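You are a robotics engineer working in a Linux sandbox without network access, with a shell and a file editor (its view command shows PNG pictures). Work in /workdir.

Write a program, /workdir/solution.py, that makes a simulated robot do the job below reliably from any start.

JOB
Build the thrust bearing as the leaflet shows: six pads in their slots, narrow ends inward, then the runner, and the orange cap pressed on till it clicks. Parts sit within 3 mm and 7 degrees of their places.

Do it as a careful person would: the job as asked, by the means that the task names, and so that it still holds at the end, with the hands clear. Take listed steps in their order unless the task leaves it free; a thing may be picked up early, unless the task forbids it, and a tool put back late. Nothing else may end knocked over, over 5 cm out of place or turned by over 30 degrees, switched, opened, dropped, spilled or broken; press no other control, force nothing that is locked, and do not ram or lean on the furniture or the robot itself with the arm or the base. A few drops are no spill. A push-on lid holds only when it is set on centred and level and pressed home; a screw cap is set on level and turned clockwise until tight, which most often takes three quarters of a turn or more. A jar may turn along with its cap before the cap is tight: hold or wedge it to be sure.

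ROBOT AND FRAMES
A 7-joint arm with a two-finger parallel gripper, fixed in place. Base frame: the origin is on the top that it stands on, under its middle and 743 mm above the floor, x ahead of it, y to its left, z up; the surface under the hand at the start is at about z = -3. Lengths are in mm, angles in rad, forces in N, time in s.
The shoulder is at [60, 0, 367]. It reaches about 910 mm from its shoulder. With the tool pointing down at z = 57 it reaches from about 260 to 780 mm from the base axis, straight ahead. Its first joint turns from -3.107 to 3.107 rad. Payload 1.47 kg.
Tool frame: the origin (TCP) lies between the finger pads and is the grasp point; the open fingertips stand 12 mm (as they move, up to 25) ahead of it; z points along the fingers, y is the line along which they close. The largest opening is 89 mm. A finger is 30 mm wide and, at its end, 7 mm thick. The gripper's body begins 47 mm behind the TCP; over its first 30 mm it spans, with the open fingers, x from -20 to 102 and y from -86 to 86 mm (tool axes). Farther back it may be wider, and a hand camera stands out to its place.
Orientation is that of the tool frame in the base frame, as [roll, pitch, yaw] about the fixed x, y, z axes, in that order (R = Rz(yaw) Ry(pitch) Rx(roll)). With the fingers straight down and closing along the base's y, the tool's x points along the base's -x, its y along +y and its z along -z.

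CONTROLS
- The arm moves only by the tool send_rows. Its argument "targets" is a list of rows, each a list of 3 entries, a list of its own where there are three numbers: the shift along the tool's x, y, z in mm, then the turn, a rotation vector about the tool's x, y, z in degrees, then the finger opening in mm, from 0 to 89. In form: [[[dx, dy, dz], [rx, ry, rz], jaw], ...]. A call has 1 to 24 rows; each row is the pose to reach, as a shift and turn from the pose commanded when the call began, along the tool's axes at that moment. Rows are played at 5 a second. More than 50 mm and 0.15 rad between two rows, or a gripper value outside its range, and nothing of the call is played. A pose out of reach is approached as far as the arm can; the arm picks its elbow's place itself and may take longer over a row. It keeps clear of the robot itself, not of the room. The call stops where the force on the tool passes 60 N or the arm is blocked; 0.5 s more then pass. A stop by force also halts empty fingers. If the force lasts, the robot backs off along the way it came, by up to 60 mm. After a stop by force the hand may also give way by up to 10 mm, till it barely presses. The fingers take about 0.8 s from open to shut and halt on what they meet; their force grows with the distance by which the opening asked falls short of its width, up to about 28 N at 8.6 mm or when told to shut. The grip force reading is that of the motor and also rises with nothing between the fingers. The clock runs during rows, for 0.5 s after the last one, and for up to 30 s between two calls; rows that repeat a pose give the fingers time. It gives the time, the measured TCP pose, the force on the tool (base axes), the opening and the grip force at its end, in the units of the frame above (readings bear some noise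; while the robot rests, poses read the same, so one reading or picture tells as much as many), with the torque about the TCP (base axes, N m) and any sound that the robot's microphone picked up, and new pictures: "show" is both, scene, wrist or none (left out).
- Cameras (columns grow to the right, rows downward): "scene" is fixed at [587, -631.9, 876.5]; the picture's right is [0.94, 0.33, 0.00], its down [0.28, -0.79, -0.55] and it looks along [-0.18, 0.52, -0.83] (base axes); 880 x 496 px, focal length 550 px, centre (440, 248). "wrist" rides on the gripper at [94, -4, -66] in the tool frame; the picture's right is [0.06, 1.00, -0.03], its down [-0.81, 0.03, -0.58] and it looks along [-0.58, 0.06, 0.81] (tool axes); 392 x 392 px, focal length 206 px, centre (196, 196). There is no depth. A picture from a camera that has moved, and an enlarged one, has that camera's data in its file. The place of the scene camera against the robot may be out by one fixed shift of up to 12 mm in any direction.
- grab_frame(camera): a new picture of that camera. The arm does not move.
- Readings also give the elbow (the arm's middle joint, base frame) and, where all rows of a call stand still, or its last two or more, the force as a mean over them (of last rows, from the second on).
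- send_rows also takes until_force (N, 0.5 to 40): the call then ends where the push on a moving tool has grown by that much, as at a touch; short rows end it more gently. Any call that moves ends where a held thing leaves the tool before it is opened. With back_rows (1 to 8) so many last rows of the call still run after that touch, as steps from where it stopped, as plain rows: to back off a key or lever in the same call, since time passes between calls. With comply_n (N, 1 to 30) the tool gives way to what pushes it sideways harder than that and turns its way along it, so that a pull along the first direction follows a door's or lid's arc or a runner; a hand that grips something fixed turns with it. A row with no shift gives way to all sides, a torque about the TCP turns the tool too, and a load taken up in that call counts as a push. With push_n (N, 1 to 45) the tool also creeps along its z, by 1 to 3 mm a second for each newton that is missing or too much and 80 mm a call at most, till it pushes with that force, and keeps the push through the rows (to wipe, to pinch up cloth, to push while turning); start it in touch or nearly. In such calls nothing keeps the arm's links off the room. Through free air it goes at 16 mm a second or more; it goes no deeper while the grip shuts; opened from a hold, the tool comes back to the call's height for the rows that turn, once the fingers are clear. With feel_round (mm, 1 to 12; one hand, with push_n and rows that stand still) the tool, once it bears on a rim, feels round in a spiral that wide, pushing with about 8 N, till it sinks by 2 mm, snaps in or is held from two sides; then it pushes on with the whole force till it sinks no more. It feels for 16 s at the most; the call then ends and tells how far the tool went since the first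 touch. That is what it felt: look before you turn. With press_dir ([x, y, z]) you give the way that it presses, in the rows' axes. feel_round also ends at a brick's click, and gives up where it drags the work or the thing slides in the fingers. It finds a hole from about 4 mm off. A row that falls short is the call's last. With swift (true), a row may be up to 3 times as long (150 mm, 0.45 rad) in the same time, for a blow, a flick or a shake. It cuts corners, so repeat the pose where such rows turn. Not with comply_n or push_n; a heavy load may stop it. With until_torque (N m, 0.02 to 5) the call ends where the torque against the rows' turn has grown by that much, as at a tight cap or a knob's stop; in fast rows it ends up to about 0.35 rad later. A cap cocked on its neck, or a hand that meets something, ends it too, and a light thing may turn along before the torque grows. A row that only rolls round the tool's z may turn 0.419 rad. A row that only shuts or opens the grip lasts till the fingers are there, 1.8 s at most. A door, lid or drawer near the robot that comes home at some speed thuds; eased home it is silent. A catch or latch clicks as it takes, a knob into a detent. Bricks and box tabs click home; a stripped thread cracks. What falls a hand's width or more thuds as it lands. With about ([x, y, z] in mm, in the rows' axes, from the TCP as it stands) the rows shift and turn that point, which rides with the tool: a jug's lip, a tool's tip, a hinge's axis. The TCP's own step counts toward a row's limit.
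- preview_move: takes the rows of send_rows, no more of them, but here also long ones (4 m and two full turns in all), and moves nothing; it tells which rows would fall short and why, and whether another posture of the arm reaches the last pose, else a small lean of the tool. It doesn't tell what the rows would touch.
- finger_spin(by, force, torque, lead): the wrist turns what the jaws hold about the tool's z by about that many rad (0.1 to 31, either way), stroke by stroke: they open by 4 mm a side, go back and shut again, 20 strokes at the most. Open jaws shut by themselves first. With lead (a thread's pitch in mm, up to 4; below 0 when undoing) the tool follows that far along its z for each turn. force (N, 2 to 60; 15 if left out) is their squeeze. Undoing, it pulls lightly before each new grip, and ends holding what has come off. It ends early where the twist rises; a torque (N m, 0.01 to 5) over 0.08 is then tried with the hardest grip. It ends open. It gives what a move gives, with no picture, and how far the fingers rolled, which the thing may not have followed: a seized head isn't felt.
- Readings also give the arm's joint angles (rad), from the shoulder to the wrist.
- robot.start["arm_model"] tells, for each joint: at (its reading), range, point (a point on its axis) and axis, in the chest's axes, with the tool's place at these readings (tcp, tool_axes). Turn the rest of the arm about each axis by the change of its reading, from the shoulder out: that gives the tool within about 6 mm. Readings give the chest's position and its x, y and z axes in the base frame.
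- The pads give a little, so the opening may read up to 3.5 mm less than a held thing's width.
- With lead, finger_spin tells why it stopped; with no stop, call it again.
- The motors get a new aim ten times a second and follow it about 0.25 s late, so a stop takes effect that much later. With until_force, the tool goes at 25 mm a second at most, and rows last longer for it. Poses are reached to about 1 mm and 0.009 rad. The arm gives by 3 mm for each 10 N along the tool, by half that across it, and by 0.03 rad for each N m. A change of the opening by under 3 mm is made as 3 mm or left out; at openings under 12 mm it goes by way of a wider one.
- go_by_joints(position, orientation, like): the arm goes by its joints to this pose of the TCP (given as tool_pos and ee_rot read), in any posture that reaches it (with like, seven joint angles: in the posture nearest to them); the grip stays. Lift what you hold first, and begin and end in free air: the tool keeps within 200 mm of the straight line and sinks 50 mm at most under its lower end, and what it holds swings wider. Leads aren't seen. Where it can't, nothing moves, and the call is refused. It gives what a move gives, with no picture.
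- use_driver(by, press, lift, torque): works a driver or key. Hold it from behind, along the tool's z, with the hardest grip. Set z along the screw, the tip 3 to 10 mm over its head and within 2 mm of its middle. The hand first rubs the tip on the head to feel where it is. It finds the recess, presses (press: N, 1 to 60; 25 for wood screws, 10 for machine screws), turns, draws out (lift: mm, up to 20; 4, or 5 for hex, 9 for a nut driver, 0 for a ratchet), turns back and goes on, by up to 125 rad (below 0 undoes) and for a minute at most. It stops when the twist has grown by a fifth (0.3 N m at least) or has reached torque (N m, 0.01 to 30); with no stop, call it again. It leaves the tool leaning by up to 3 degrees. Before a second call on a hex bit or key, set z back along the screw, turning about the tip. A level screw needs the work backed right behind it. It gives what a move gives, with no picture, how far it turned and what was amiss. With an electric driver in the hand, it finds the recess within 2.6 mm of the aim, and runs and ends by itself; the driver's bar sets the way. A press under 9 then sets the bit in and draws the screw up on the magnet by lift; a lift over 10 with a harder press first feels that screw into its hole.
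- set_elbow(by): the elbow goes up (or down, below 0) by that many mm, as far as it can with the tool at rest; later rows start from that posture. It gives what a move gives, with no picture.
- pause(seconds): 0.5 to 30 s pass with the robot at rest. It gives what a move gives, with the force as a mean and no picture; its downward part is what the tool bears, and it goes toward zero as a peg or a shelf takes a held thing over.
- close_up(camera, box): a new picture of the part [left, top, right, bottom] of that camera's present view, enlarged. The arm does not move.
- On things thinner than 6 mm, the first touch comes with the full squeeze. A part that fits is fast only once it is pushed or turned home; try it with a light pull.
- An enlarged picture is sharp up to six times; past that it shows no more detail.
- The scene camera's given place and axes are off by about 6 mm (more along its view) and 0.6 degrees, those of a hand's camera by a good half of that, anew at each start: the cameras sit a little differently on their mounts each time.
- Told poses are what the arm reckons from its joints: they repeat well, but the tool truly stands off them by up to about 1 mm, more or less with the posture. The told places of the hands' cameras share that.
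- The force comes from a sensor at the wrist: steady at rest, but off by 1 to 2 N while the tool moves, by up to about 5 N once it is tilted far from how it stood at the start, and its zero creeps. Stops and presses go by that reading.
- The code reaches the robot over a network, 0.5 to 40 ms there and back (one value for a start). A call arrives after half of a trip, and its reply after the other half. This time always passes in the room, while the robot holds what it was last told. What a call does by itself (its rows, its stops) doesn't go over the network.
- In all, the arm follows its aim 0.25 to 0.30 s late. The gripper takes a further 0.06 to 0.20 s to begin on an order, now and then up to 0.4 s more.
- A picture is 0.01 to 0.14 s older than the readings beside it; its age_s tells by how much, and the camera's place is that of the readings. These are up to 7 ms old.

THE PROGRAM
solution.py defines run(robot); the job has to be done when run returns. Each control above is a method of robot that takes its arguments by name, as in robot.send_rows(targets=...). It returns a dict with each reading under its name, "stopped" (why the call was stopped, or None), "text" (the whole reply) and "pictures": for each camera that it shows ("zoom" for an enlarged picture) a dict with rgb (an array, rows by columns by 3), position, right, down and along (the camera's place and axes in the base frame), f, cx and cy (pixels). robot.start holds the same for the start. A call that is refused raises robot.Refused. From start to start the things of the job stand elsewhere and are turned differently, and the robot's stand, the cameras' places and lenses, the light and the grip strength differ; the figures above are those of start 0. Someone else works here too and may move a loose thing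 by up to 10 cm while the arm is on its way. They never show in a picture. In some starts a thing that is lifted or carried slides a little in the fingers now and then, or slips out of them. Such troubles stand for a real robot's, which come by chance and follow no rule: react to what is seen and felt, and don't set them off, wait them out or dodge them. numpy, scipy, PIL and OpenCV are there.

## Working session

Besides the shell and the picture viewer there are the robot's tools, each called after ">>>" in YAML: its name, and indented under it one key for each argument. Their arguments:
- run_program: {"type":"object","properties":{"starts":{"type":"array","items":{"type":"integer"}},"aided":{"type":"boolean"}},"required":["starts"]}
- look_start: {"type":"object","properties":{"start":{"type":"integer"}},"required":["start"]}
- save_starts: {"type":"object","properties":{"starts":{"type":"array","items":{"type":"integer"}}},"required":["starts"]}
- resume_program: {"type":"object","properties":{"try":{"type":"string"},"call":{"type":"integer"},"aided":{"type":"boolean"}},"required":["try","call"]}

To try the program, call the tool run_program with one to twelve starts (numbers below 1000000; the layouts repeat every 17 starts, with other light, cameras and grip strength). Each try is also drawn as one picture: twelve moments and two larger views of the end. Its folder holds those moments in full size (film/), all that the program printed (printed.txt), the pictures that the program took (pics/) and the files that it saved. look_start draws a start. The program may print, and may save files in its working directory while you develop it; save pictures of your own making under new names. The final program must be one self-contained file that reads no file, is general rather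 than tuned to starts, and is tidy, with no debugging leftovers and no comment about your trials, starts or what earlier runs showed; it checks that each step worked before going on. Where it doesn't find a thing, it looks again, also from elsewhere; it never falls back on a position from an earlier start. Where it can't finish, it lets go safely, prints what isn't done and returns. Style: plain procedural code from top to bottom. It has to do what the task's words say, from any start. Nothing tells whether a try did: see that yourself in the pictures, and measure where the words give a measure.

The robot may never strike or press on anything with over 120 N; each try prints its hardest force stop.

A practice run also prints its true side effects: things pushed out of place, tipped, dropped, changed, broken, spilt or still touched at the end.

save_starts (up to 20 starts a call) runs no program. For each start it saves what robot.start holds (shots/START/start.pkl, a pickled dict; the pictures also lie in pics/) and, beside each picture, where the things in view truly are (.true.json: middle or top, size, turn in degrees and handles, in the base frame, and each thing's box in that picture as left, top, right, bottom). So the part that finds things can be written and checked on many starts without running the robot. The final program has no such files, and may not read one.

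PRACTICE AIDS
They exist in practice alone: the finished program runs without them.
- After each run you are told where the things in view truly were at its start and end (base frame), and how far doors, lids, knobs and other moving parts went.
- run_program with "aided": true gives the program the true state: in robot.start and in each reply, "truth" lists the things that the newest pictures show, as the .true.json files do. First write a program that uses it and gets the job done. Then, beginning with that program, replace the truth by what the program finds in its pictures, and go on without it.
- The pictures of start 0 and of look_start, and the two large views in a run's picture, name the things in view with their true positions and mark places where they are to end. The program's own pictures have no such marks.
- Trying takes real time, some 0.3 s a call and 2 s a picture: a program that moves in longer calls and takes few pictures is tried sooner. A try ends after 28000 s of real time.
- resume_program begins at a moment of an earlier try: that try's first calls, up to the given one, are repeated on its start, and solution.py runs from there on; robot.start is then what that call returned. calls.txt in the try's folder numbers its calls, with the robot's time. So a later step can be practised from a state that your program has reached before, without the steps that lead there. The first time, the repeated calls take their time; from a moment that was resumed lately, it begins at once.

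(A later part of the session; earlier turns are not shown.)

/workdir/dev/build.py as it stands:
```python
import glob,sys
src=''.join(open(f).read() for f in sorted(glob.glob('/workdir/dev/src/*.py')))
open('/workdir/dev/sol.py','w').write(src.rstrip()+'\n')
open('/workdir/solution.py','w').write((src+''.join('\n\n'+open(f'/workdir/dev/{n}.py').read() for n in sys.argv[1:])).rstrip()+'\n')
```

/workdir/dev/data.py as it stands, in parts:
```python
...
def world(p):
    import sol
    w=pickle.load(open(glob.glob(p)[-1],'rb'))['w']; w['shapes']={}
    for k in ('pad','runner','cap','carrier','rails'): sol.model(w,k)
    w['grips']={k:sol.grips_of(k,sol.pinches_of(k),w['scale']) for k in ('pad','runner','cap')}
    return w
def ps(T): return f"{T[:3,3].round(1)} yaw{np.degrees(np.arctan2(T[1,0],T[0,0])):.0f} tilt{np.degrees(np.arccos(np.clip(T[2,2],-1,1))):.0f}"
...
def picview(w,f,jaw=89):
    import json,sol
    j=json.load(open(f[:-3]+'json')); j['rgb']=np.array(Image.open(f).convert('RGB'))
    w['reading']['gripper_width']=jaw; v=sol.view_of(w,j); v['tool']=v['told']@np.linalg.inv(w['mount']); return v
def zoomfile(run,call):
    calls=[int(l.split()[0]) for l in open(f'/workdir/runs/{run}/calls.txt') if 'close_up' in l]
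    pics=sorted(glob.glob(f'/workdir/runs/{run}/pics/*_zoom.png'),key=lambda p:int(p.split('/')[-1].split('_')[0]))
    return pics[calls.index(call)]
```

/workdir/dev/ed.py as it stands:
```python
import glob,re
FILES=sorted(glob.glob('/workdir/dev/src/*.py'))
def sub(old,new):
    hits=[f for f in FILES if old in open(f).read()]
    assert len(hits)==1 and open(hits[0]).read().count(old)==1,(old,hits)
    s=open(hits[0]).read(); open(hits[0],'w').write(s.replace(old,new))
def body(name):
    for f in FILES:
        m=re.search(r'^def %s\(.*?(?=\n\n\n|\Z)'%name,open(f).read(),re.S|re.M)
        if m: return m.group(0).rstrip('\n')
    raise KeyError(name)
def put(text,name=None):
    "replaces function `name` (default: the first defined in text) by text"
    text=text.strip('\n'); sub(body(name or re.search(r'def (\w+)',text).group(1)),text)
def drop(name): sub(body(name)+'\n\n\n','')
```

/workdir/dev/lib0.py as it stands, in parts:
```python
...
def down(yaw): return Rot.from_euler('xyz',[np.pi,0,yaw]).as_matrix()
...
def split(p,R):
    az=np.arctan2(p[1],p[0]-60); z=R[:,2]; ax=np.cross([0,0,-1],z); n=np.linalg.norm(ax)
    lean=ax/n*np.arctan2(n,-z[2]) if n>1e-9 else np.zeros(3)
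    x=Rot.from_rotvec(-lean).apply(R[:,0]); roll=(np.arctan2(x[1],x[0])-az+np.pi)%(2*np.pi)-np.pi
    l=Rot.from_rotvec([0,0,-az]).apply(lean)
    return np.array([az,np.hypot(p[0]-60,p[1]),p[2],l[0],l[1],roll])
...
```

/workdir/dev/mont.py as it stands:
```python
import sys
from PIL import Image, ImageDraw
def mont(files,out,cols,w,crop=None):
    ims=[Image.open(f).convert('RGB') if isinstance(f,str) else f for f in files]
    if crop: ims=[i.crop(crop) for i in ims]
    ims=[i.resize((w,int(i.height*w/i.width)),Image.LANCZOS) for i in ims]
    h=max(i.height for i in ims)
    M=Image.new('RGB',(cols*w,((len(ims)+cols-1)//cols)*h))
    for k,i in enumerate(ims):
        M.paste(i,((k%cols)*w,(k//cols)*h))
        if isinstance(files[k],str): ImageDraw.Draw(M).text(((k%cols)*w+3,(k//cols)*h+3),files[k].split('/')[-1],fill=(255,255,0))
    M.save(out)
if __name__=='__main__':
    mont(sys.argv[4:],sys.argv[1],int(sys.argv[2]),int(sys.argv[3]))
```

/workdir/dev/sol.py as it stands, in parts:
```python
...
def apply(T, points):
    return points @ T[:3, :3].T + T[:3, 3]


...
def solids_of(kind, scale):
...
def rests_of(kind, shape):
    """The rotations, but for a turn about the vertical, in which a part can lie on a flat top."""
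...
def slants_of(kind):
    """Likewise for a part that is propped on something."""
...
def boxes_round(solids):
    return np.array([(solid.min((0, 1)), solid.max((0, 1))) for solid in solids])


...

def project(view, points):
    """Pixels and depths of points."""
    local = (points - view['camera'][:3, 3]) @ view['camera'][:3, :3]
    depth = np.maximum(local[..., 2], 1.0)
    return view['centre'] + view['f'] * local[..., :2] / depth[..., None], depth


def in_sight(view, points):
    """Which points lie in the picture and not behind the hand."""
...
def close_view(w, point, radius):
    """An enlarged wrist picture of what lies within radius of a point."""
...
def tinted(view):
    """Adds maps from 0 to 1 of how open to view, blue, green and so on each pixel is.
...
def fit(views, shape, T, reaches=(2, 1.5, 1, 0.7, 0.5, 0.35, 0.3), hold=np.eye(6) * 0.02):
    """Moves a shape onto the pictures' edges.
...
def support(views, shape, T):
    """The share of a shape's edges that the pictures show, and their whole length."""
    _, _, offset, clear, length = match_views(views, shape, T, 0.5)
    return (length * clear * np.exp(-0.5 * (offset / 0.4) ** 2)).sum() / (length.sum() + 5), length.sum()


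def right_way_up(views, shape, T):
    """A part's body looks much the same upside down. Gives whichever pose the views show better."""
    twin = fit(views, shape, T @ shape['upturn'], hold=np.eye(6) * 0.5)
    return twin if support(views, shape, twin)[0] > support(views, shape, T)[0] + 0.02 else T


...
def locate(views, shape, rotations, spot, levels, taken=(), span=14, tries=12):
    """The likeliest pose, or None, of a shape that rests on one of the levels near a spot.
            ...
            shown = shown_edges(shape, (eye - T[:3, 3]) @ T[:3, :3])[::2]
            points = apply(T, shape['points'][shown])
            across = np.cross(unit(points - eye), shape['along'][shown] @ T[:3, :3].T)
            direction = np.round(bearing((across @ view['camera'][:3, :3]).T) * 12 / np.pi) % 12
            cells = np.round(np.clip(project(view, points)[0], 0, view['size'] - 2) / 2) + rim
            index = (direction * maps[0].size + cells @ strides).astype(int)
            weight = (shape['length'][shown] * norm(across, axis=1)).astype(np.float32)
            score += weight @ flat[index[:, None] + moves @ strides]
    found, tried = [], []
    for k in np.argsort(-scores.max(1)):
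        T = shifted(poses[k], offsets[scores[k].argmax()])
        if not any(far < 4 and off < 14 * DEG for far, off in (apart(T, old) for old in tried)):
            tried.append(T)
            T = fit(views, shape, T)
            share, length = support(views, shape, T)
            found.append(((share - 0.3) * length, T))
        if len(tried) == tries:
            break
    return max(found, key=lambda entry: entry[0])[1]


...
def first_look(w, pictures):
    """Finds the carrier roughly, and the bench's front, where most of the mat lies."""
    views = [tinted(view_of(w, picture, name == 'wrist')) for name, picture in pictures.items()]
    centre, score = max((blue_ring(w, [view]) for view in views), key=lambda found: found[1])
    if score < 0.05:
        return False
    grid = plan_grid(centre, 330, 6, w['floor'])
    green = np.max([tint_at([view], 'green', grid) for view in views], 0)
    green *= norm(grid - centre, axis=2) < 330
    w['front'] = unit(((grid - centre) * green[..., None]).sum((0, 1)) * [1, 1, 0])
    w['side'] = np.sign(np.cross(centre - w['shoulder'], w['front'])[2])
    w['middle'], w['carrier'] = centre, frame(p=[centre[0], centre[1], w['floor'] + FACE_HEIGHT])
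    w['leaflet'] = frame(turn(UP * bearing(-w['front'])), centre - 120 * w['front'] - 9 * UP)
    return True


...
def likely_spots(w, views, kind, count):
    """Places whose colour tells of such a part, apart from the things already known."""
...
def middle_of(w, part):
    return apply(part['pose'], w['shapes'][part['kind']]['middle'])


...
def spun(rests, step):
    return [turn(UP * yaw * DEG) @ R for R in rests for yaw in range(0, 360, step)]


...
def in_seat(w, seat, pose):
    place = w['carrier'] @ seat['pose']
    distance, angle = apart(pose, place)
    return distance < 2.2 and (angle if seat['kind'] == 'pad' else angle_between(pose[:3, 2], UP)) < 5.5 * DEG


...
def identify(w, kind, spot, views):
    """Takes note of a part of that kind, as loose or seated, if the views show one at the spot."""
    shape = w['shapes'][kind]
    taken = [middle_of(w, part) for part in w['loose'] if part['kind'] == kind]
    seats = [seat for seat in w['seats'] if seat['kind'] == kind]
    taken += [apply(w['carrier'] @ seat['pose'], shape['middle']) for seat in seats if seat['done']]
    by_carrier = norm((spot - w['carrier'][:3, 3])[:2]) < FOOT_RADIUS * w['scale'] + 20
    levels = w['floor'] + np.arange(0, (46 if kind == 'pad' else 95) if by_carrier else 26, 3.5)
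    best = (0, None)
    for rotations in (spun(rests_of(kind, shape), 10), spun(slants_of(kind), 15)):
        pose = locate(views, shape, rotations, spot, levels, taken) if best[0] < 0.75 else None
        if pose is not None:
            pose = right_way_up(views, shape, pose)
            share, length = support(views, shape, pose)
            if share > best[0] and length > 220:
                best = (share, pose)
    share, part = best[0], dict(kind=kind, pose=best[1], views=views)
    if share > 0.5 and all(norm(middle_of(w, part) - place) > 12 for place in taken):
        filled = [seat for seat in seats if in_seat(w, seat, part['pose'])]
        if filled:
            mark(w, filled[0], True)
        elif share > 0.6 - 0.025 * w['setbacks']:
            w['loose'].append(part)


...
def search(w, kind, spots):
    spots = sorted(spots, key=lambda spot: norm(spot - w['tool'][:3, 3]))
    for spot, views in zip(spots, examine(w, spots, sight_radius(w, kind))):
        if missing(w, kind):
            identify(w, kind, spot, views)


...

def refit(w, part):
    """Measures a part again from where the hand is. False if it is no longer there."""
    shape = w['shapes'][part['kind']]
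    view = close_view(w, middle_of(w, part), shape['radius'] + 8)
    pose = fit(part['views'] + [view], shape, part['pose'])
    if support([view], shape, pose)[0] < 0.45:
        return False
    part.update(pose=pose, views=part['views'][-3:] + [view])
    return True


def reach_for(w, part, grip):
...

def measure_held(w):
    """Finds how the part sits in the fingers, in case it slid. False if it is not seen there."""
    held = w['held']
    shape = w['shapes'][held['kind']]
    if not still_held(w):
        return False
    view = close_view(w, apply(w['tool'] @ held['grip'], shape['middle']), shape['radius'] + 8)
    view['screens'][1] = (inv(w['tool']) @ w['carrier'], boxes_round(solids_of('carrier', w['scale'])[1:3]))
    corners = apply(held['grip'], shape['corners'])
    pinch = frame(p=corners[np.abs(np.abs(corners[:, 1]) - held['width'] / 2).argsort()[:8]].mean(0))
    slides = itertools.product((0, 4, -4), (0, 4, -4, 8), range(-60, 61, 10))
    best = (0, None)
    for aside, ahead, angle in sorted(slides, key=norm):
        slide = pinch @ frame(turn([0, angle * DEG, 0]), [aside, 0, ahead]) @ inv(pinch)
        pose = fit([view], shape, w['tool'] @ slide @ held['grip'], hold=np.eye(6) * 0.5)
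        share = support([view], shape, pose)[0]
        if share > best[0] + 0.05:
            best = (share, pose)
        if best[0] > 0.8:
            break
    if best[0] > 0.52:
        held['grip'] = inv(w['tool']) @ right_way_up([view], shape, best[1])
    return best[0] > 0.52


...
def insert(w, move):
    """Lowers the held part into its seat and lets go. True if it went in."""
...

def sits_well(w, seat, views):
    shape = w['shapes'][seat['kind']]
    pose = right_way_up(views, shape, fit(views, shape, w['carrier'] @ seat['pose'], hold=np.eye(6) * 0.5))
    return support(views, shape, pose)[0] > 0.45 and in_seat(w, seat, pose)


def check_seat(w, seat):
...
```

>>> run_program:
  starts: [0,1,3,4,10,11,23,47]
  aided: true

```text
start 0: the program ran to its end; ended at 1698 s after 1092 calls; force stops 0; side effects: none; picture: runs/020_start0/film.png
truly, at the start (base frame, mm): pad carrier middle [438.0, -165.0, 43.0], turned -48.0 degrees; thrust pad middle [230.0, -21.0, 20.0], turned 58.0 degrees; thrust pad middle [282.0, 83.0, 20.0], turned -27.0 degrees; thrust pad middle [368.0, 120.0, 20.0], turned 53.0 degrees; thrust pad middle [335.0, -25.0, 20.0], turned -95.0 degrees; thrust pad middle [435.0, 17.0, 19.0], turned -142.0 degrees; thrust pad middle [371.0, 19.0, 22.0], turned -88.0 degrees; carbon runner middle [666.0, -237.0, 24.0], turned -110.0 degrees; orange keeper cap middle [569.0, -412.0, 5.0], turned 135.0 degrees
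truly, at the end (base frame, mm): pad carrier middle [438.0, -165.0, 43.0], turned -48.0 degrees; thrust pad middle [452.0, -124.0, 29.0], turned 72.0 degrees; thrust pad middle [396.0, -174.0, 29.0], turned -168.0 degrees; thrust pad middle [481.0, -156.0, 29.0], turned 12.0 degrees; thrust pad middle [424.0, -207.0, 29.0], turned -108.0 degrees; thrust pad middle [409.0, -133.0, 29.0], turned 132.0 degrees; thrust pad middle [467.0, -198.0, 29.0], turned -48.0 degrees; carbon runner middle [350.0, -375.0, 14.0], turned -54.0 degrees; orange keeper cap middle [569.0, -412.0, 5.0], turned 135.0 degrees; runner board middle [602.0, -271.0, 2.0], turned -38.0 degrees
Not in place: runner, cap.
done 6 survey travel DROP survey lay refit pick survey lay lay lay lay lower lower lower lower lower lower lower lower lower lower lower lower noplan noplan refused travel survey noplan noplan survey noplan noplan survey lower lower lower lower lower lower noplan noplan survey noplan noplan

start 1: the program ran to its end; ended at 1658 s after 1078 calls; force stops 0; side effects: none; picture: runs/020_start1/film.png
truly, at the start (base frame, mm): pad carrier middle [461.0, -267.0, 33.0], turned -55.0 degrees; thrust pad middle [474.0, -380.0, 12.0], turned 57.0 degrees; thrust pad middle [344.0, -5.0, 2.0], turned 61.0 degrees; thrust pad middle [610.0, -401.0, 12.0], turned 93.0 degrees; thrust pad middle [511.0, -473.0, 12.0], turned 148.0 degrees; thrust pad middle [595.0, -457.0, 13.0], turned -68.0 degrees; thrust pad middle [314.0, -58.0, 13.0], turned -133.0 degrees; carbon runner middle [428.0, -130.0, 18.0], turned -147.0 degrees; orange keeper cap middle [295.0, -92.0, 10.0], turned 98.0 degrees; runner board middle [382.0, -107.0, -3.0], turned -47.0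 degrees; pad board middle [580.0, -420.0, 1.0], turned -68.0 degrees; thrust bearing leaflet middle [698.0, -135.0, 125.0], turned -58.0 degrees
truly, at the end (base frame, mm): pad carrier middle [459.0, -267.0, 33.0], turned -55.0 degrees; thrust pad middle [481.0, -298.0, 21.0], turned -55.0 degrees; thrust pad middle [497.0, -263.0, 21.0], turned 5.0 degrees; thrust pad middle [421.0, -270.0, 21.0], turned -175.0 degrees; thrust pad middle [443.0, -301.0, 21.0], turned -115.0 degrees; carbon runner middle [459.0, -267.0, 47.0], turned -151.0 degrees; orange keeper cap middle [459.0, -267.0, 71.0], turned 105.0 degrees; runner board middle [382.0, -107.0, -3.0], turned -47.0 degrees; pad board middle [581.0, -420.0, 1.0], turned -68.0 degrees
The bearing is built.
done 8 survey DROP survey lay DROP survey lay DROP survey lay lay refit pick survey lay noplan noplan rescue STOP:stopped in row 4: the hel survey noplan noplan rescue STOP:stopped in row 4: the hel survey noplan noplan rescue lay lay

start 3: the program ran to its end; ended at 3219 s after 2090 calls; force stops 0; side effects: none; picture: runs/020_start3/film.png
truly, at the start (base frame, mm): pad carrier middle [518.0, -59.0, 43.0], turned -37.0 degrees; thrust pad middle [356.0, 63.0, 18.0], turned -166.0 degrees; thrust pad middle [408.0, -22.0, 19.0], turned 136.0 degrees; thrust pad middle [449.0, 198.0, 11.0], turned 22.0 degrees; thrust pad middle [249.0, 36.0, 19.0], turned -55.0 degrees; thrust pad middle [446.0, 172.0, 11.0], turned 72.0 degrees; thrust pad middle [417.0, 74.0, 19.0], turned -120.0 degrees; carbon runner middle [740.0, -129.0, 24.0], turned -59.0 degrees; orange keeper cap middle [661.0, -56.0, 15.0], turned -124.0 degrees; pad board middle [378.0, 70.0, 7.0],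 turned -35.0 degrees; valve strainer middle [431.0, 442.0, 34.0], turned -78.0 degrees
truly, at the end (base frame, mm): pad carrier middle [518.0, -59.0, 43.0], turned -37.0 degrees; thrust pad middle [484.0, -33.0, 29.0], turned 143.0 degrees; thrust pad middle [478.0, -76.0, 29.0], turned -157.0 degrees; thrust pad middle [553.0, -86.0, 29.0], turned -37.0 degrees; thrust pad middle [513.0, -102.0, 29.0], turned -97.0 degrees; thrust pad middle [524.0, -16.0, 29.0], turned 83.0 degrees; thrust pad middle [559.0, -42.0, 29.0], turned 23.0 degrees; carbon runner middle [518.0, -59.0, 59.0], turned -50.0 degrees; orange keeper cap middle [661.0, -56.0, 15.0], turned -124.0 degrees; runner board middle [677.0, -134.0, 1.0], turned -29.0 degrees; pad board middle [378.0, 70.0, 7.0], turned -35.0 degrees
Not in place: runner, cap.
done 6 survey DROP survey lay DROP survey refit pick DROP survey lay lay lay lay lay noplan noplan rescue STOP:stopped in row 4: the hel survey lay lay lay noplan noplan survey noplan noplan survey noplan noplan survey noplan noplan refused travel refused travel refused travel refused travel refused travel

start 4: the program ran to its end; ended at 1392 s after 968 calls; force stops 0; side effects: none; picture: runs/020_start4/film.png
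truly, at the start (base frame, mm): pad carrier middle [355.0, -410.0, 33.0], turned 99.0 degrees; thrust pad middle [641.0, -359.0, 13.0], turned 17.0 degrees; thrust pad middle [595.0, -370.0, 15.0], turned 81.0 degrees; thrust pad middle [589.0, -496.0, 13.0], turned -78.0 degrees; thrust pad middle [500.0, -349.0, 13.0], turned -49.0 degrees; thrust pad middle [512.0, -382.0, 14.0], turned 161.0 degrees; thrust pad middle [466.0, -423.0, 13.0], turned 148.0 degrees; carbon runner middle [152.0, -383.0, 19.0], turned 172.0 degrees; orange keeper cap middle [217.0, -251.0, 11.0], turned -6.0 degrees; pad board middle [548.0, -394.0, 2.0], turned 161.0 degrees
truly, at the end (base frame, mm): pad carrier middle [355.0, -410.0, 33.0], turned 99.0 degrees; thrust pad middle [350.0, -373.0, 21.0], turned 99.0 degrees; thrust pad middle [391.0, -424.0, 21.0], turned -21.0 degrees; thrust pad middle [361.0, -448.0, 21.0], turned -81.0 degrees; thrust pad middle [385.0, -386.0, 21.0], turned 39.0 degrees; thrust pad middle [320.0, -397.0, 21.0], turned 159.0 degrees; carbon runner middle [355.0, -411.0, 47.0], turned -179.0 degrees; orange keeper cap middle [355.0, -410.0, 71.0], turned -15.0 degrees; pad board middle [548.0, -394.0, 2.0], turned 161.0 degrees
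The bearing is built.
done 8 survey DROP survey lay STOP:stopped in row 6: the hel travel lower survey lay STOP:stopped in row 2: the hel travel lower survey lay noplan noplan rescue lay lay lay DROP survey lay lay lay seat

start 10: the program ran to its end; ended at 2141 s after 1478 calls; force stops 0; side effects: none; picture: runs/020_start10/film.png
truly, at the start (base frame, mm): pad carrier middle [500.0, 140.0, 40.0], turned -10.0 degrees; thrust pad middle [252.0, 97.0, 18.0], turned -12.0 degrees; thrust pad middle [295.0, 188.0, 19.0], turned -12.0 degrees; thrust pad middle [301.0, 287.0, 18.0], turned -97.0 degrees; thrust pad middle [236.0, 231.0, 7.0], turned 7.0 degrees; thrust pad middle [378.0, 171.0, 19.0], turned -12.0 degrees; thrust pad middle [355.0, 225.0, 18.0], turned -8.0 degrees; carbon runner middle [744.0, 158.0, 23.0], turned 51.0 degrees; orange keeper cap middle [625.0, 81.0, 14.0], turned -104.0 degrees; thrust bearing leaflet middle [480.0, 428.0, 128.0], turned -13.0 degrees; pad board middle [337.0, 180.0, 6.0], turned -12.0 degrees; runner board middle [697.0, 125.0, 1.0], turned -9.0 degrees
truly, at the end (base frame, mm): pad carrier middle [500.0, 140.0, 40.0], turned -10.0 degrees; thrust pad middle [487.0, 179.0, 27.0], turned 110.0 degrees; thrust pad middle [527.0, 171.0, 27.0], turned 50.0 degrees; thrust pad middle [515.0, 101.0, 27.0], turned -70.0 degrees; thrust pad middle [542.0, 132.0, 27.0], turned -10.0 degrees; thrust pad middle [474.0, 108.0, 27.0], turned -131.0 degrees; carbon runner middle [500.0, 139.0, 55.0], turned 53.0 degrees; pad board middle [337.0, 180.0, 6.0], turned -12.0 degrees; runner board middle [697.0, 125.0, 1.0], turned -9.0 degrees
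Not in place: runner, cap.
done 6 survey DROP survey lay lay DROP survey lay noplan noplan survey DROP findcar findcar refused travel refused travel refused travel refused travel refused travel refused travel refused travel refused travel refused travel refused travel refused travel refused travel refused travel refused travel refus

start 11: the program ran to its end; ended at 1432 s after 908 calls; force stops 0; side effects: none; picture: runs/020_start11/film.png
truly, at the start (base frame, mm): pad carrier middle [435.0, -57.0, 39.0], turned -25.0 degrees; thrust pad middle [226.0, -27.0, 9.0], turned -77.0 degrees; thrust pad middle [273.0, 44.0, 18.0], turned -171.0 degrees; thrust pad middle [330.0, 84.0, 18.0], turned -159.0 degrees; thrust pad middle [351.0, 169.0, 8.0], turned -33.0 degrees; thrust pad middle [334.0, 39.0, 19.0], turned 138.0 degrees; thrust pad middle [448.0, 72.0, 9.0], turned -115.0 degrees; carbon runner middle [648.0, -127.0, 24.0], turned -117.0 degrees; orange keeper cap middle [630.0, -273.0, 5.0], turned 35.0 degrees; runner board middle [584.0, -158.0, 3.0], turned -40.0 degrees; pad board middle [304.0, 65.0, 7.0], turned -42.0 degrees
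truly, at the end (base frame, mm): pad carrier middle [436.0, -57.0, 39.0], turned -25.0 degrees; thrust pad middle [439.0, -95.0, 27.0], turned -85.0 degrees; thrust pad middle [404.0, -78.0, 27.0], turned -145.0 degrees; thrust pad middle [401.0, -40.0, 27.0], turned 155.0 degrees; thrust pad middle [468.0, -34.0, 27.0], turned 34.0 degrees; thrust pad middle [433.0, -17.0, 27.0], turned 95.0 degrees; thrust pad middle [471.0, -73.0, 27.0], turned -25.0 degrees; carbon runner middle [436.0, -56.0, 53.0], turned -121.0 degrees; orange keeper cap middle [436.0, -57.0, 78.0], turned 57.0 degrees; runner board middle [584.0, -158.0, 3.0], turned -40.0 degrees; pad board middle [304.0, 66.0, 7.0], turned -42.0 degrees
The bearing is built.
done 8 survey DROP survey lay lower DROP survey DROP survey lay refit pick lay lay lay lower lower lower lower noplan noplan rescue lay seat

start 23: the program ran to its end; ended at 1427 s after 994 calls; force stops 0; side effects: none; picture: runs/020_start23/film.png
truly, at the start (base frame, mm): pad carrier middle [382.0, -339.0, 39.0], turned -172.0 degrees; thrust pad middle [575.0, -270.0, 17.0], turned 82.0 degrees; thrust pad middle [619.0, -405.0, 17.0], turned 83.0 degrees; thrust pad middle [640.0, -290.0, 16.0], turned 43.0 degrees; thrust pad middle [584.0, -349.0, 17.0], turned 120.0 degrees; thrust pad middle [538.0, -351.0, 18.0], turned -18.0 degrees; thrust pad middle [464.0, -362.0, 8.0], turned -155.0 degrees; carbon runner middle [186.0, -295.0, 22.0], turned 64.0 degrees; orange keeper cap middle [216.0, -206.0, 14.0], turned 50.0 degrees; thrust bearing leaflet middle [270.0, -525.0, 129.0], turned 170.0 degrees; runner board middle [183.0, -259.0, 2.0], turned 176.0 degrees; blue work shorts middle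 [-69.0, -359.0, 31.0], its own corners (two of the hem, then the upper outer ends) [[-50.0, -313.0, -2.0], [-168.0, -300.0, -2.0], [-197.0, -407.0, 1.0], [-54.0, -454.0, -1.0]], the middle of its top edge [-147.0, -369.0, -2.0], 18% lying open; pad board middle [576.0, -364.0, 6.0], turned 162.0 degrees
truly, at the end (base frame, mm): pad carrier middle [383.0, -342.0, 39.0], turned -172.0 degrees; thrust pad middle [408.0, -373.0, 26.0], turned -51.0 degrees; thrust pad middle [422.0, -337.0, 26.0], turned 8.0 degrees; thrust pad middle [398.0, -306.0, 26.0], turned 68.0 degrees; carbon runner middle [383.0, -343.0, 53.0], turned 90.0 degrees; orange keeper cap middle [383.0, -342.0, 78.0], turned 37.0 degrees; pad board middle [576.0, -364.0, 6.0], turned 162.0 degrees; runner board middle [183.0, -259.0, 2.0], turned 176.0 degrees
The bearing is built.
done 8 survey travel DROP survey refit pick survey lay DROP survey lay lay DROP survey lay lay lay lay lay lower seat

start 47: the program ran to its end; ended at 3133 s after 2124 calls; force stops 0; side effects: none; picture: runs/020_start47/film.png
truly, at the start (base frame, mm): pad carrier middle [227.0, -436.0, 34.0], turned 40.0 degrees; thrust pad middle [460.0, -534.0, 3.0], turned -103.0 degrees; thrust pad middle [373.0, -627.0, 14.0], turned 151.0 degrees; thrust pad middle [393.0, -738.0, 3.0], turned 15.0 degrees; thrust pad middle [327.0, -570.0, 13.0], turned 109.0 degrees; thrust pad middle [303.0, -588.0, 14.0], turned 153.0 degrees; thrust pad middle [302.0, -679.0, 13.0], turned 118.0 degrees; carbon runner middle [20.0, -384.0, 18.0], turned -37.0 degrees; orange keeper cap middle [99.0, -259.0, 10.0], turned 100.0 degrees; runner board middle [65.0, -333.0, -3.0], turned 145.0 degrees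; blue work shorts middle [-183.0, -288.0, 26.0], its own corners (two of the hem, then the upper outer ends) [[-144.0, -258.0, -7.0], [-239.0, -187.0, -7.0], [-318.0, -264.0, -4.0], [-219.0, -378.0, -5.0]], the middle of its top edge [-255.0, -257.0, -7.0], 18% lying open; thrust bearing leaflet middle [37.0, -713.0, 125.0], turned 139.0 degrees; pad board middle [339.0, -608.0, 2.0], turned 151.0 degrees
truly, at the end (base frame, mm): pad carrier middle [227.0, -436.0, 34.0], turned 40.0 degrees; thrust pad middle [233.0, -474.0, 21.0], turned -81.0 degrees; thrust pad middle [257.0, -411.0, 21.0], turned 40.0 degrees; thrust pad middle [264.0, -450.0, 21.0], turned -20.0 degrees; thrust pad middle [196.0, -461.0, 21.0], turned -140.0 degrees; thrust pad middle [220.0, -397.0, 21.0], turned 100.0 degrees; thrust pad middle [190.0, -422.0, 21.0], turned 159.0 degrees; carbon runner middle [227.0, -436.0, 48.0], turned 135.0 degrees; orange keeper cap middle [227.0, -436.0, 73.0], turned 88.0 degrees
The bearing is built.
done 8 survey lay DROP survey DROP survey lay lay STOP:stopped in row 4: the hel travel lower survey lay STOP:stopped in row 6: the hel lower survey lay STOP:stopped in row 16: the he travel lower survey lay STOP:stopped in row 6: the hel survey lay DROP survey lay STOP:stopped in row 1: the hel travel low
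```

```bash
cd /workdir && cat > dev/lg.sh <<'E'
#!/bin/bash
# condensed log between two call numbers: drops the routine lines
awk -F'[][ ]' -v a=${2:-0} -v b=${3:-99999} '$2>=a && $2<=b' runs/$1/log.txt | grep -vE '\]  (refit True|held True 0\.[789]|carrier True 0\.[6789]|seat True pad|pick True)' | sed -E 's/ +/ /g; s/\[ /[/g; s/ [0-9]+s\]/]/' | cut -c1-${4:-150}
E
n=$(grep -m1 'PLAN.*runner' runs/020_start0/log.txt | awk -F'[][ ]' '{print $2}'); bash dev/lg.sh 020_start0 $n | head -24; echo; n=$(grep -m1 'PLAN.*runner' runs/020_start3/log.txt | awk -F'[][ ]' '{print $2}'); bash dev/lg.sh 020_start3 $n | head -24; echo;  n=$(grep -m1 'PLAN.*runner' runs/020_start10/log.txt | awk -F'[][ ]' '{print $2}'); bash dev/lg.sh 020_start10 $n | head -24
```

```text
[606] find_carrier 3 0.67 [437.7 -165.8 26.6] yaw12 tilt0
[606] PLAN 8.0 runner [665.8 -237.7 6.7] yaw-29 tilt0 up[0.0 -0.0 1.0] w37 cost0.4 lean0/0 camx0.5 -> SEAT 0.1s
[624] lower None d[-0.9 -0.1 135.6] r[170.5 -57.1 0.6] [0.4, -0.2, -6.1] False
[625] lower None d[-0.8 -0.4 160.7] r[170.5 -57.1 0.6] [0.5, -0.1, -6.2] False
[626] lower None d[-0.9 -0.3 160.6] r[170.5 -57.1 0.6] [0.2, -0.3, -6.4] False
[627] lower None d[-0.9 -0.3 160.6] r[170.5 -57.1 0.6] [0.4, 0.0, -6.2] False
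[635] lower None d[0.1 -0.7 78.2] r[-170.4 56.4 -1.0] [0.1, -0.1, -6.0] False
[636] lower None d[-0.5 -0.5 156.8] r[-179.4 10.4 -1.2] [0.4, -0.3, -5.8] False
[641] blind [349.2 -374.0 37.1] yaw42 tilt179 True
[653] identify runner True [350.0 -374.0] 3 [349.9 -373.8 -2.9] yaw49 tilt0 up[-0.0 0.0 1.0] 0.71 len4192 twin0.72 3s
[662] find_carrier 3 0.66 [437.8 -165.8 26.6] yaw12 tilt0
[662] PLAN 8.0 runner [349.9 -373.8 -2.9] yaw49 tilt0 up[-0.0 0.0 1.0] w37 cost0.4 lean0/0 camx-0.5 -> SEAT 0.0s
[680] lower None d[0.3 0.0 135.2] r[133.5 120.1 -0.2] [0.4, -0.3, -6.2] False
[681] lower None d[0.0 0.2 158.5] r[133.4 120.2 -0.2] [0.0, -0.1, -6.1] False
[682] lower None d[0.0 0.4 159.5] r[133.4 120.2 -0.2] [0.3, -0.3, -6.2] False
[683] lower None d[0.1 0.5 159.5] r[133.4 120.2 -0.2] [0.4, -0.1, -6.3] False
[693] lower None d[-0.5 0.1 -6.6] r[-0.1 -0.0 0.1] [0.4, -0.5, -6.2] False
[703] lower None d[-0.3 0.0 -6.7] r[0.5 -0.3 0.1] [0.4, -0.6, -6.1] False
[708] blind [350.2 -374.4 37.0] yaw-48 tilt180 True
[720] identify runner True [350.0 -374.0] 3 [350.5 -374.3 7.8] yaw-0 tilt180 up[-0.0 0.0 -1.0] 0.84 len2132 twin0.78 1s
[729] find_carrier 3 0.65 [437.7 -165.7 26.6] yaw12 tilt0
[729] PLAN 8.0 None 0.1s
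[729] PLAN 4.0 None 0.1s
[729] RESCUE None 0s

[1280] identify cap False [62.0 -160.0] 3 [53.2 -175.2 24.9] yaw103 tilt89 up[-1.0 0.0 0.0] 0.33 len513 twin0.27 1s
[1280] survey missing [0, 0, 1]
[1280] PLAN 8.0 runner [740.6 -129.4 6.7] yaw74 tilt0 up[-0.0 -0.0 1.0] w37 cost0.4 lean0/0 camx0.5 -> SEAT 0.1s
[1307] lower 0.1 d[-0.1 -0.1 0.1] r[0.2 0.2 0.1] [0.6, 0.9, -5.7] True
[1311] seat True runner 0.87 twin0.89 d[-0.2 0.1 0.4] r[-0.1 0.0 -0.2]
[1320] find_carrier 3 0.75 [518.1 -59.8 26.1] yaw22 tilt0
[1320] seat False runner 0.83 twin0.80 FLIP d[-0.2 0.0 11.2] r[166.6 67.8 0.3]
[1321] seat False runner 0.88 twin0.85 FLIP d[-0.1 0.0 10.9] r[165.0 70.9 0.2]
[1330] find_carrier 3 0.74 [518.0 -59.9 26.1] yaw22 tilt0
[1330] seat False runner 0.81 twin0.78 FLIP d[-0.1 0.0 11.3] r[166.5 68.2 0.1]
[1339] search_round [518.0 -60.0] 1
[1385] spot_carrier [516.0 -60.0 26.1]
[1397] spot_carrier [516.0 -60.0 26.1]
[1406] find_carrier 0 0.34 [518.0 -59.9 26.1] yaw22 tilt0
[1415] identify runner False [674.0 -184.0] 3 [669.8 -156.2 71.1] yaw-116 tilt66 up[-0.9 0.0 0.4] 0.17 len1992 twin0.19 3s
[1424] identify cap False [202.0 202.0] 3 [195.8 219.9 13.5] yaw-124 tilt73 up[-1.0 0.0 0.3] 0.33 len522 twin0.28 1s
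[1433] search_round [518.0 -60.0] 1
[1442] identify runner False [674.0 -184.0] 3 [674.4 -183.9 74.7] yaw59 tilt66 up[-0.9 -0.0 0.4] 0.19 len1428 twin0.17 3s
[1451] identify runner False [622.0 -110.0] 3 [613.9 -111.0 74.0] yaw73 tilt66 up[-0.9 -0.0 0.4] 0.26 len1506 twin0.23 4s
[1451] survey missing [0, 1, 1]
[1451] PLAN 8.0 None 0.0s
[1451] PLAN 4.0 None 0.0s
[1451] RESCUE None 0s
[1463] spot_carrier [516.0 -60.0 26.1]

[629] identify cap False [666.0 158.0] 3 [670.3 172.3 33.6] yaw7 tilt74 up[-1.0 0.0 0.3] 0.34 len380 twin0.34 1s
[629] survey missing [0, 0, 1]
[629] PLAN 8.0 runner [744.8 157.6 6.0] yaw-131 tilt0 up[0.0 0.0 1.0] w37 cost0.4 lean0/0 camx0.5 -> SEAT 0.1s
[649] DROP runner [501.0 139.0]
[663] spot_carrier [508.0 140.0 24.1]
[675] spot_carrier [508.0 140.0 24.1]
[684] find_carrier 0 0.36 [501.2 139.2 24.1] yaw50 tilt0
[730] spot_carrier [508.0 140.0 24.1]
[742] spot_carrier [508.0 140.0 24.1]
[751] find_carrier 0 0.34 [501.2 139.2 24.1] yaw50 tilt0
[752] REFUSED go_by_joints [-44.0 -143.0 166.0] it found no way there; nothing moved
[755] TEXT out of reach, approached as far as the arm can: row 8 (row 8: the arm would meet the robot's body; short by 8.0 mm and 0.017 rad)
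[756] travel FAILED [-43.8 -142.6 166.5] yaw172 tilt153 [-196.5 47.7 158.3] yaw158 tilt161
[757] REFUSED go_by_joints [-43.0 -176.0 166.0] it found no way there; nothing moved
[758] TEXT out of reach, approached as far as the arm can: row 1 (row 1: the arm would meet the robot's body; short by 18.0 mm and 0.035 rad)
[759] travel FAILED [-43.4 -175.9 165.9] yaw-167 tilt156 [-196.5 47.7 158.3] yaw158 tilt161
[760] REFUSED go_by_joints [-32.0 -206.0 163.0] it found no way there; nothing moved
[761] TEXT out of reach, approached as far as the arm can: row 1 (row 1: the arm would meet the robot's body; short by 17.0 mm and 0.052 rad)
[762] travel FAILED [-31.8 -205.9 163.3] yaw-145 tilt158 [-196.5 47.7 158.3] yaw158 tilt161
[763] REFUSED go_by_joints [126.0 -156.0 163.0] it found no way there; nothing moved
[764] TEXT out of reach, approached as far as the arm can: row 3 (row 3: the arm would meet the robot's body; short by 12.0 mm and 0.035 rad)
[765] travel FAILED [125.7 -156.1 163.4] yaw1 tilt153 [-182.3 86.1 158.5] yaw152 tilt161
[766] REFUSED go_by_joints [-11.0 -229.0 161.0] it found no way there; nothing moved
[767] TEXT out of reach, approached as far as the arm can: row 3 (row 3: the arm would meet the robot's body; short by 16.0 mm and 0.052 rad)
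```

```bash
cd /workdir && python3 - <<'E'
import re,glob,collections
D=collections.defaultdict(list)
for f in sorted(glob.glob('runs/020_*/log.txt')):
    kind=None
    for l in open(f):
        m=re.search(r'PLAN \S+ (\w+)',l)
        if m and m.group(1)!='None': kind=m.group(1)
        m=re.search(r'(held|seat|identify) (\w+) (\w+)?.*?(0\.\d\d) (?:len\d+ )?twin(0\.\d\d)( FLIP)?',l)
        if m:
            t=m.group(1); k=kind if t=='held' else m.group(3) if t=='seat' else m.group(2)
            if t=='held': a,b=map(float,re.search(r'(0\.\d\d) twin(0\.\d\d)',l).groups())
            else: a,b=float(m.group(4)),float(m.group(5))
            if t=='identify' and 'False' in l: continue
            D[t,k].append((round((a-b)*(-1 if m.group(6) else 1),2),a,f.split('start')[1][:-8]+':'+l.split()[0][1:]))
for k,v in D.items():
    if k[1]!='runner': print(k,len(v),'median',sorted(v)[len(v)//2][0],sorted(v)[:5],'low',sorted(x[1:] for x in v)[:4])
E
```

```text
('identify', 'cap') 17 median 0.16 [(0.03, 0.58, '10:810'), (0.13, 0.84, '0:1081'), (0.13, 0.85, '0:92'), (0.13, 0.88, '0:944'), (0.14, 0.83, '3:1091')] low [(0.58, '10:810'), (0.82, '0:874'), (0.83, '3:1091'), (0.83, '3:92')]
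('identify', 'pad') 135 median 0.21 [(0.07, 0.61, '11:203'), (0.08, 0.67, '3:203'), (0.08, 0.82, '47:124'), (0.09, 0.73, '1:201'), (0.1, 0.71, '1:313')] low [(0.61, '11:203'), (0.67, '3:203'), (0.71, '1:313'), (0.73, '1:201')]
('held', 'pad') 195 median 0.22 [(-0.02, 0.81, '11:226'), (0.0, 0.82, '11:224'), (0.07, 0.87, '4:751'), (0.08, 0.9, '4:749'), (0.09, 0.84, '1:220')] low [(0.78, '0:443'), (0.78, '3:455'), (0.81, '11:226'), (0.81, '47:473')]
('seat', 'pad') 234 median 0.14 [(0.01, 0.59, '0:308'), (0.03, 0.62, '47:1161'), (0.04, 0.68, '1:509'), (0.06, 0.63, '0:883'), (0.06, 0.69, '47:1628')] low [(0.57, '0:1020'), (0.57, '0:662'), (0.58, '0:1011'), (0.59, '0:308')]
('held', 'cap') 10 median 0.22 [(0.16, 0.91, '23:969'), (0.16, 0.92, '23:966'), (0.17, 0.89, '1:1053'), (0.17, 0.91, '11:880'), (0.18, 0.92, '11:883')] low [(0.87, '1:1050'), (0.88, '47:2096'), (0.89, '1:1053'), (0.89, '47:2099')]
('seat', 'cap') 10 median 0.17 [(0.05, 0.79, '1:1067'), (0.05, 0.8, '1:1076'), (0.09, 0.83, '47:2113'), (0.14, 0.85, '23:983'), (0.16, 0.86, '11:897')] low [(0.79, '1:1067'), (0.79, '47:2122'), (0.8, '1:1076'), (0.81, '23:992')]
```

```bash
cd /workdir && export OMP_NUM_THREADS=1 OPENBLAS_NUM_THREADS=1 && cat > /tmp/a.py <<'E'
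import sys; sys.path.insert(0,'/workdir/dev')
from data import *
import sol; from sol import *
ims=[]
for run,cap in (('020_start3',(661,-56,15)),('020_start10',(625,81,14))):
    w=world(sorted(glob.glob(f'runs/{run}/d0*_map.pkl'))[0]); views=[tinted(v) for v in w['overviews']]
    cap=np.array(cap,float)
    print(run,[s[:2] for s in likely_spots(w,views,'cap',6)])
    row=[];row2=[]
    for v in views:
        if in_sight(v,cap[None])[0]:
            u,x=project(v,cap)[0].astype(int); P=np.pad(v['rgb'],((40,40),(40,40),(0,0)))[x:x+80,u:u+80]; T=np.pad(v['tints']['orange'],40)[x:x+80,u:u+80]
            print(v['rgb'][x,u],P[10,40],round(float(T[40,40]),2))
            row.append(cv2.resize(P,(160,160))); row2.append(cv2.resize(np.dstack([T*255]*3).astype(np.uint8),(160,160)))
    for r in (row,row2): ims.append(np.hstack((r+[np.zeros((160,160,3),np.uint8)]*6)[:6]))
Image.fromarray(np.vstack(ims)).save('/tmp/a.jpg')
E
python3 /tmp/a.py
```

```text
020_start3 [array([660., -56.]), array([ 580., -502.]), array([170., 164.]), array([154., 136.]), array([188., 190.]), array([ 686., -354.])]
[255 224 161] [134 101  64] 0.0
[254 224 164] [255 254 195] 0.0
[255 171  96] [254 198 137] 0.0
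[255 212 154] [255 255 192] 0.0
020_start10 [array([624.,  82.]), array([632.,  52.]), array([270., 178.]), array([340., 170.]), array([732.,  30.]), array([678.,  46.])]
[233 168 103] [72 92 83] 0.03
[249 170  98] [232 188 119] 0.26
[238 159  86] [240 217 146] 0.54
[246 118  30] [199 163 100] 1.0
[232 166  96] [131 117  79] 0.47
[245 179 106] [242 218 148] 0.26
```

```bash
cd /workdir && bash dev/lg.sh 020_start11 200 262 | head -14; bash dev/lg.sh 020_start3 200 240 | head -5;  python3 - <<'E'
from PIL import Image
import glob,numpy as np
f=lambda p:np.array(Image.open(sorted(glob.glob(p))[-1]))
a=[f('runs/020_start11/o203_loc*'),np.hstack([f('runs/020_start11/o224_held*'),f('runs/020_start11/o226_held*'),f('runs/020_start4/o751_held*')]),f('runs/020_start3/o203_loc*')]
Image.fromarray(np.vstack(a)).resize((1000,1000)).save('/tmp/a.jpg')
E
```

```text
[203] identify pad True [436.0 -82.0] 3 [422.6 -101.7 37.2] yaw166 tilt90 up[-1.0 0.0 -0.0] 0.61 len656 twin0.54 4s
[203] search_round [436.0 -56.0] 0
[203] survey missing [0, 0, 0]
[203] PLAN 8.0 pad [422.6 -101.7 37.2] yaw166 tilt90 up[-1.0 0.0 -0.0] w38 cost10.2 lean38/60 camx0.5 -> [414.0 -322.0 6.0] yaw30 tilt0 4.3s
[226] lower None d[10.1 -17.2 27.5] r[155.8 89.7 2.6] [0.0, -0.6, -0.9] False
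[231] blind [407.9 -337.5 24.1] yaw55 tilt122 False
[245] identify pad True [414.0 -322.0] 3 [413.3 -321.8 10.9] yaw29 tilt180 up[0.0 0.0 -1.0] 0.90 len723 twin0.74 1s
[245] PLAN 8.0 pad [333.7 38.4 16.4] yaw139 tilt0 up[-0.0 0.0 1.0] w38 cost1.5 lean0/0 camx0.9 -> SEAT 20.9s
[261] DROP pad [334.0 38.0]
[203] identify pad True [492.0 -86.0] 3 [493.1 -96.6 41.4] yaw-19 tilt179 up[0.0 0.0 -1.0] 0.67 len777 twin0.59 4s
[203] search_round [518.0 -60.0] 0
[203] survey missing [0, 0, 0]
[203] PLAN 8.0 pad [493.1 -96.6 41.4] yaw-19 tilt179 up[0.0 0.0 -1.0] w28 cost8.3 lean69/31 camx0.0 -> [452.0 -272.0 11.5] yaw6 tilt90 0.8s
[234] lower 0.5 d[0.6 -0.0 0.5] r[-0.2 0.0 0.2] [1.2, 0.5, 0.4] True
```

View /tmp/a.jpg

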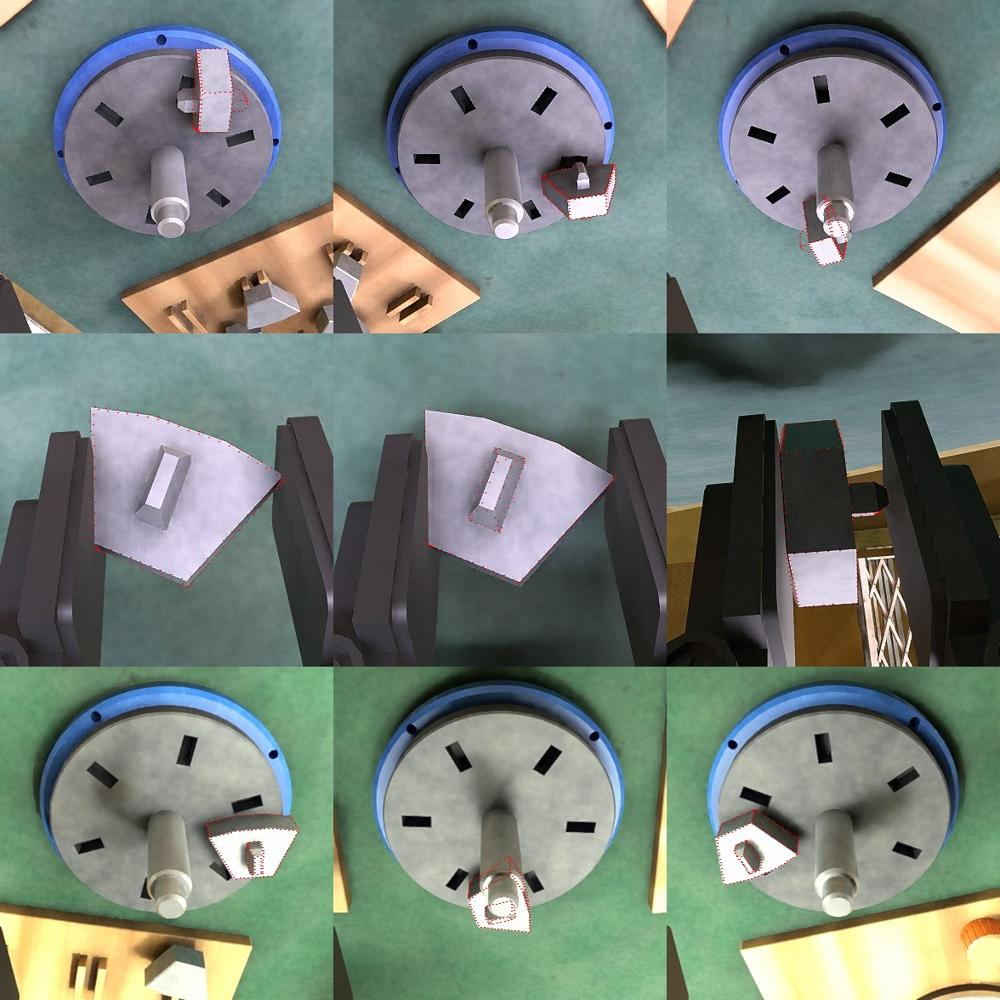

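```bash
cd /workdir && export OMP_NUM_THREADS=1 OPENBLAS_NUM_THREADS=1 && cat > /tmp/e.py <<'E'
import sys; sys.path.insert(0,'/workdir/dev')
from ed import *
put('''
def evidence(views, shape, T):
    """How much more edge the pictures show for a pose than chance would."""
    share, length = support(views, shape, T)
    return (share - 0.35) * length


def right_way_up(views, shape, T):
    """A part's body looks much the same upside down. Gives whichever pose the views show better."""
    twin = fit(views, shape, T @ shape['upturn'], hold=np.eye(6) * 0.5)
    return max(T, twin, key=lambda pose: evidence(views, shape, pose))
''','right_way_up')
sub('''            T = fit(views, shape, T)
            share, length = support(views, shape, T)
            found.append(((share - 0.3) * length, T))
''','')
sub("    found, tried = [], []\n","    tried = []\n")
sub('''    return max(found, key=lambda entry: entry[0])[1]''','''    return max((fit(views, shape, T) for T in tried), key=lambda T: evidence(views, shape, T))''')
sub('''def project(view, points):''','''def past_post(w, views):
    """The views with the carrier's post among what is in the way."""
    post = boxes_round(solids_of('carrier', w['scale'])[1:3])
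    return [dict(view, screens=view['screens'][:1] + [(inv(view['tool']) @ w['carrier'], post)])
            for view in views]


def project(view, points):''')
sub('''    view = close_view(w, apply(w['tool'] @ held['grip'], shape['middle']), shape['radius'] + 8)
    view['screens'][1] = (inv(w['tool']) @ w['carrier'], boxes_round(solids_of('carrier', w['scale'])[1:3]))
''','''    middle = apply(w['tool'] @ held['grip'], shape['middle'])
    views = past_post(w, [close_view(w, middle, shape['radius'] + 8)])
''')
b=body('measure_held'); sub(b,b.replace('([view], ','(views, '))
put('''
def sits_well(w, seat, views):
    shape, views = w['shapes'][seat['kind']], past_post(w, views)
    pose = right_way_up(views, shape, fit(views, shape, w['carrier'] @ seat['pose'], hold=np.eye(6) * 0.5))
    return support(views, shape, pose)[0] > 0.45 and in_seat(w, seat, pose)
''')
sub('''if the views show one at the spot."""
    shape = w['shapes'][kind]
''','''if the views show one at the spot."""
    shape, views = w['shapes'][kind], past_post(w, views)
''')
put('''
def refit(w, part):
    """Measures a part again from where the hand is. False if it is no longer there."""
    shape = w['shapes'][part['kind']]
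    views = part['views'] + past_post(w, [close_view(w, middle_of(w, part), shape['radius'] + 8)])
    pose = fit(views, shape, part['pose'])
    share, length = support(views[-1:], shape, pose)
    if share > 0.45:
        part.update(pose=pose, views=views[-4:])
    return share > 0.45 or length < 60
''')
E
python3 /tmp/e.py && python3 dev/build.py && python3 dev/lint.py; cat > /tmp/a.py <<'E'
import sys; sys.path.insert(0,'/workdir/dev')
from data import *
import sol; from sol import *
w=world('runs/020_start0/d729_plan.pkl'); w['held']=None; sh=w['shapes']['pad']
for calls in ((723,726,729),(723,),(726,)):
  views=past_post(w,[picview(w,zoomfile('020_start0',c),55) for c in calls]); o=[]
  for s in w['seats'][:6]:
    T=fit(views,sh,w['carrier']@s['pose'],hold=np.eye(6)*.5); U=fit(views,sh,T@sh['upturn'],hold=np.eye(6)*.5)
    o.append(f"{support(views,sh,T)[0]:.2f}:{evidence(views,sh,T):.0f}/{evidence(views,sh,U):.0f}")
  print(*o)
w=world('runs/020_start11/d203_plan.pkl'); w['held']=None; sh=w['shapes']['pad']
p=w['loose'][-1]; views=past_post(w,p['views']); T=fit(views,sh,p['pose']); U=fit(views,sh,T@sh['upturn']); print([(np.round(support(views,sh,X),2),round(evidence(views,sh,X))) for X in (T,U)])
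w=world('runs/020_start3/d1451_plan.pkl'); w['held']=None; sh=w['shapes']['runner']
views=past_post(w,[picview(w,zoomfile('020_start3',c),42) for c in (1333,1336,1339)])
T=fit(views,sh,w['carrier']@w['seats'][6]['pose']); print(ps(T),support(views,sh,T))
levels=w['floor']+np.arange(0,95,3.5); print(levels[10:15])
for R in (spun(rests_of('runner',sh),10),spun(slants_of('runner'),15)):
    T=locate(views,sh,R,w['carrier'][:3,3],levels); print(ps(T),support(views,sh,T))
E
python3 /tmp/a.py
```

```text
unused: []
unused local locate {'score'}
long lines: [763, 1004, 1032, 1377, 1567]
0.64:260/132 0.67:272/150 0.67:247/129 0.66:243/123 0.72:271/186 0.65:223/126
0.71:98/54 0.75:104/58 0.76:120/64 0.69:103/54 0.75:116/79 0.71:52/51
0.62:82/38 0.73:109/61 0.67:89/47 0.68:89/42 0.72:52/54 0.71:103/58
[(array([  0.66, 571.51]), 176), (array([  0.83, 615.85]), 294)]Traceback (most recent call last):
  File "/tmp/a.py", line 14, in <module>
    views=past_post(w,[picview(w,zoomfile('020_start3',c),42) for c in (1333,1336,1339)])
                                 ~~~~~~~~^^^^^^^^^^^^^^^^
  File "/workdir/dev/data.py", line 24, in zoomfile
    return pics[calls.index(call)]
                ~~~~~~~~~~~^^^^^^
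ValueError: 1333 is not in list
```

```bash
cd /workdir && export OMP_NUM_THREADS=1 OPENBLAS_NUM_THREADS=1 && grep -E '^13(2[5-9]|3[0-9]|40) ' runs/020_start3/calls.txt | grep close_up | tr '\n' ' '; grep -c REFUSED runs/020_start3/log.txt; grep -E '^\[13[0-9][0-9] ' runs/020_start3/log.txt | tail -8 | cut -c1-120; tail -2 runs/020_start3/calls.txt; wc -l runs/020_start3/calls.txt
```

```text
33
[1320 1952s]  seat False runner 0.83 twin0.80 FLIP d[-0.2  0.0 11.2] r[166.6  67.8   0.3]
[1321 1952s]  carrier True 0.74 2090 d[-0.2  0.2  0.0] r[-0.0 -0.0  1.2]
[1321 1952s]  seat False runner 0.88 twin0.85 FLIP d[-0.1  0.0 10.9] r[165.0  70.9   0.2]
[1330 1966s] find_carrier 3 0.74 [518.0 -59.9  26.1] yaw22 tilt0
[1330 1966s]  seat False runner 0.81 twin0.78 FLIP d[-0.1  0.0 11.3] r[166.5  68.2   0.1]
[1339 1979s] search_round [518.0 -60.0] 1
[1385 2073s] spot_carrier [516.0 -60.0  26.1]
[1397 2094s] spot_carrier [516.0 -60.0  26.1]
2056 3218.3 s go_by_joints
2057 3219.3 s pause
2057 runs/020_start3/calls.txt
```

```bash
cd /workdir && export OMP_NUM_THREADS=1 OPENBLAS_NUM_THREADS=1 && sed -n '1329,1340p' runs/020_start3/calls.txt | tr '\n' ';'; grep -m1 REFUSED runs/020_start3/log.txt; grep -c close_up runs/020_start3/calls.txt; ls runs/020_start3/pics/*zoom.png | wc -l
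```

```text
1329 2016.2 s go_by_joints;1330 2017.2 s pause;1331 2017.2 s grab_frame;1332 2018.8 s go_by_joints;1333 2019.8 s pause;1334 2019.8 s grab_frame;1335 2021.0 s go_by_joints;1336 2022.0 s pause;1337 2022.0 s grab_frame;1338 2028.6 s go_by_joints;1339 2029.6 s pause;1340 2029.6 s grab_frame;[1228 1853s] REFUSED go_by_joints [  68.0 -138.0  208.0] it found no way there; nothing moved
442
442
```

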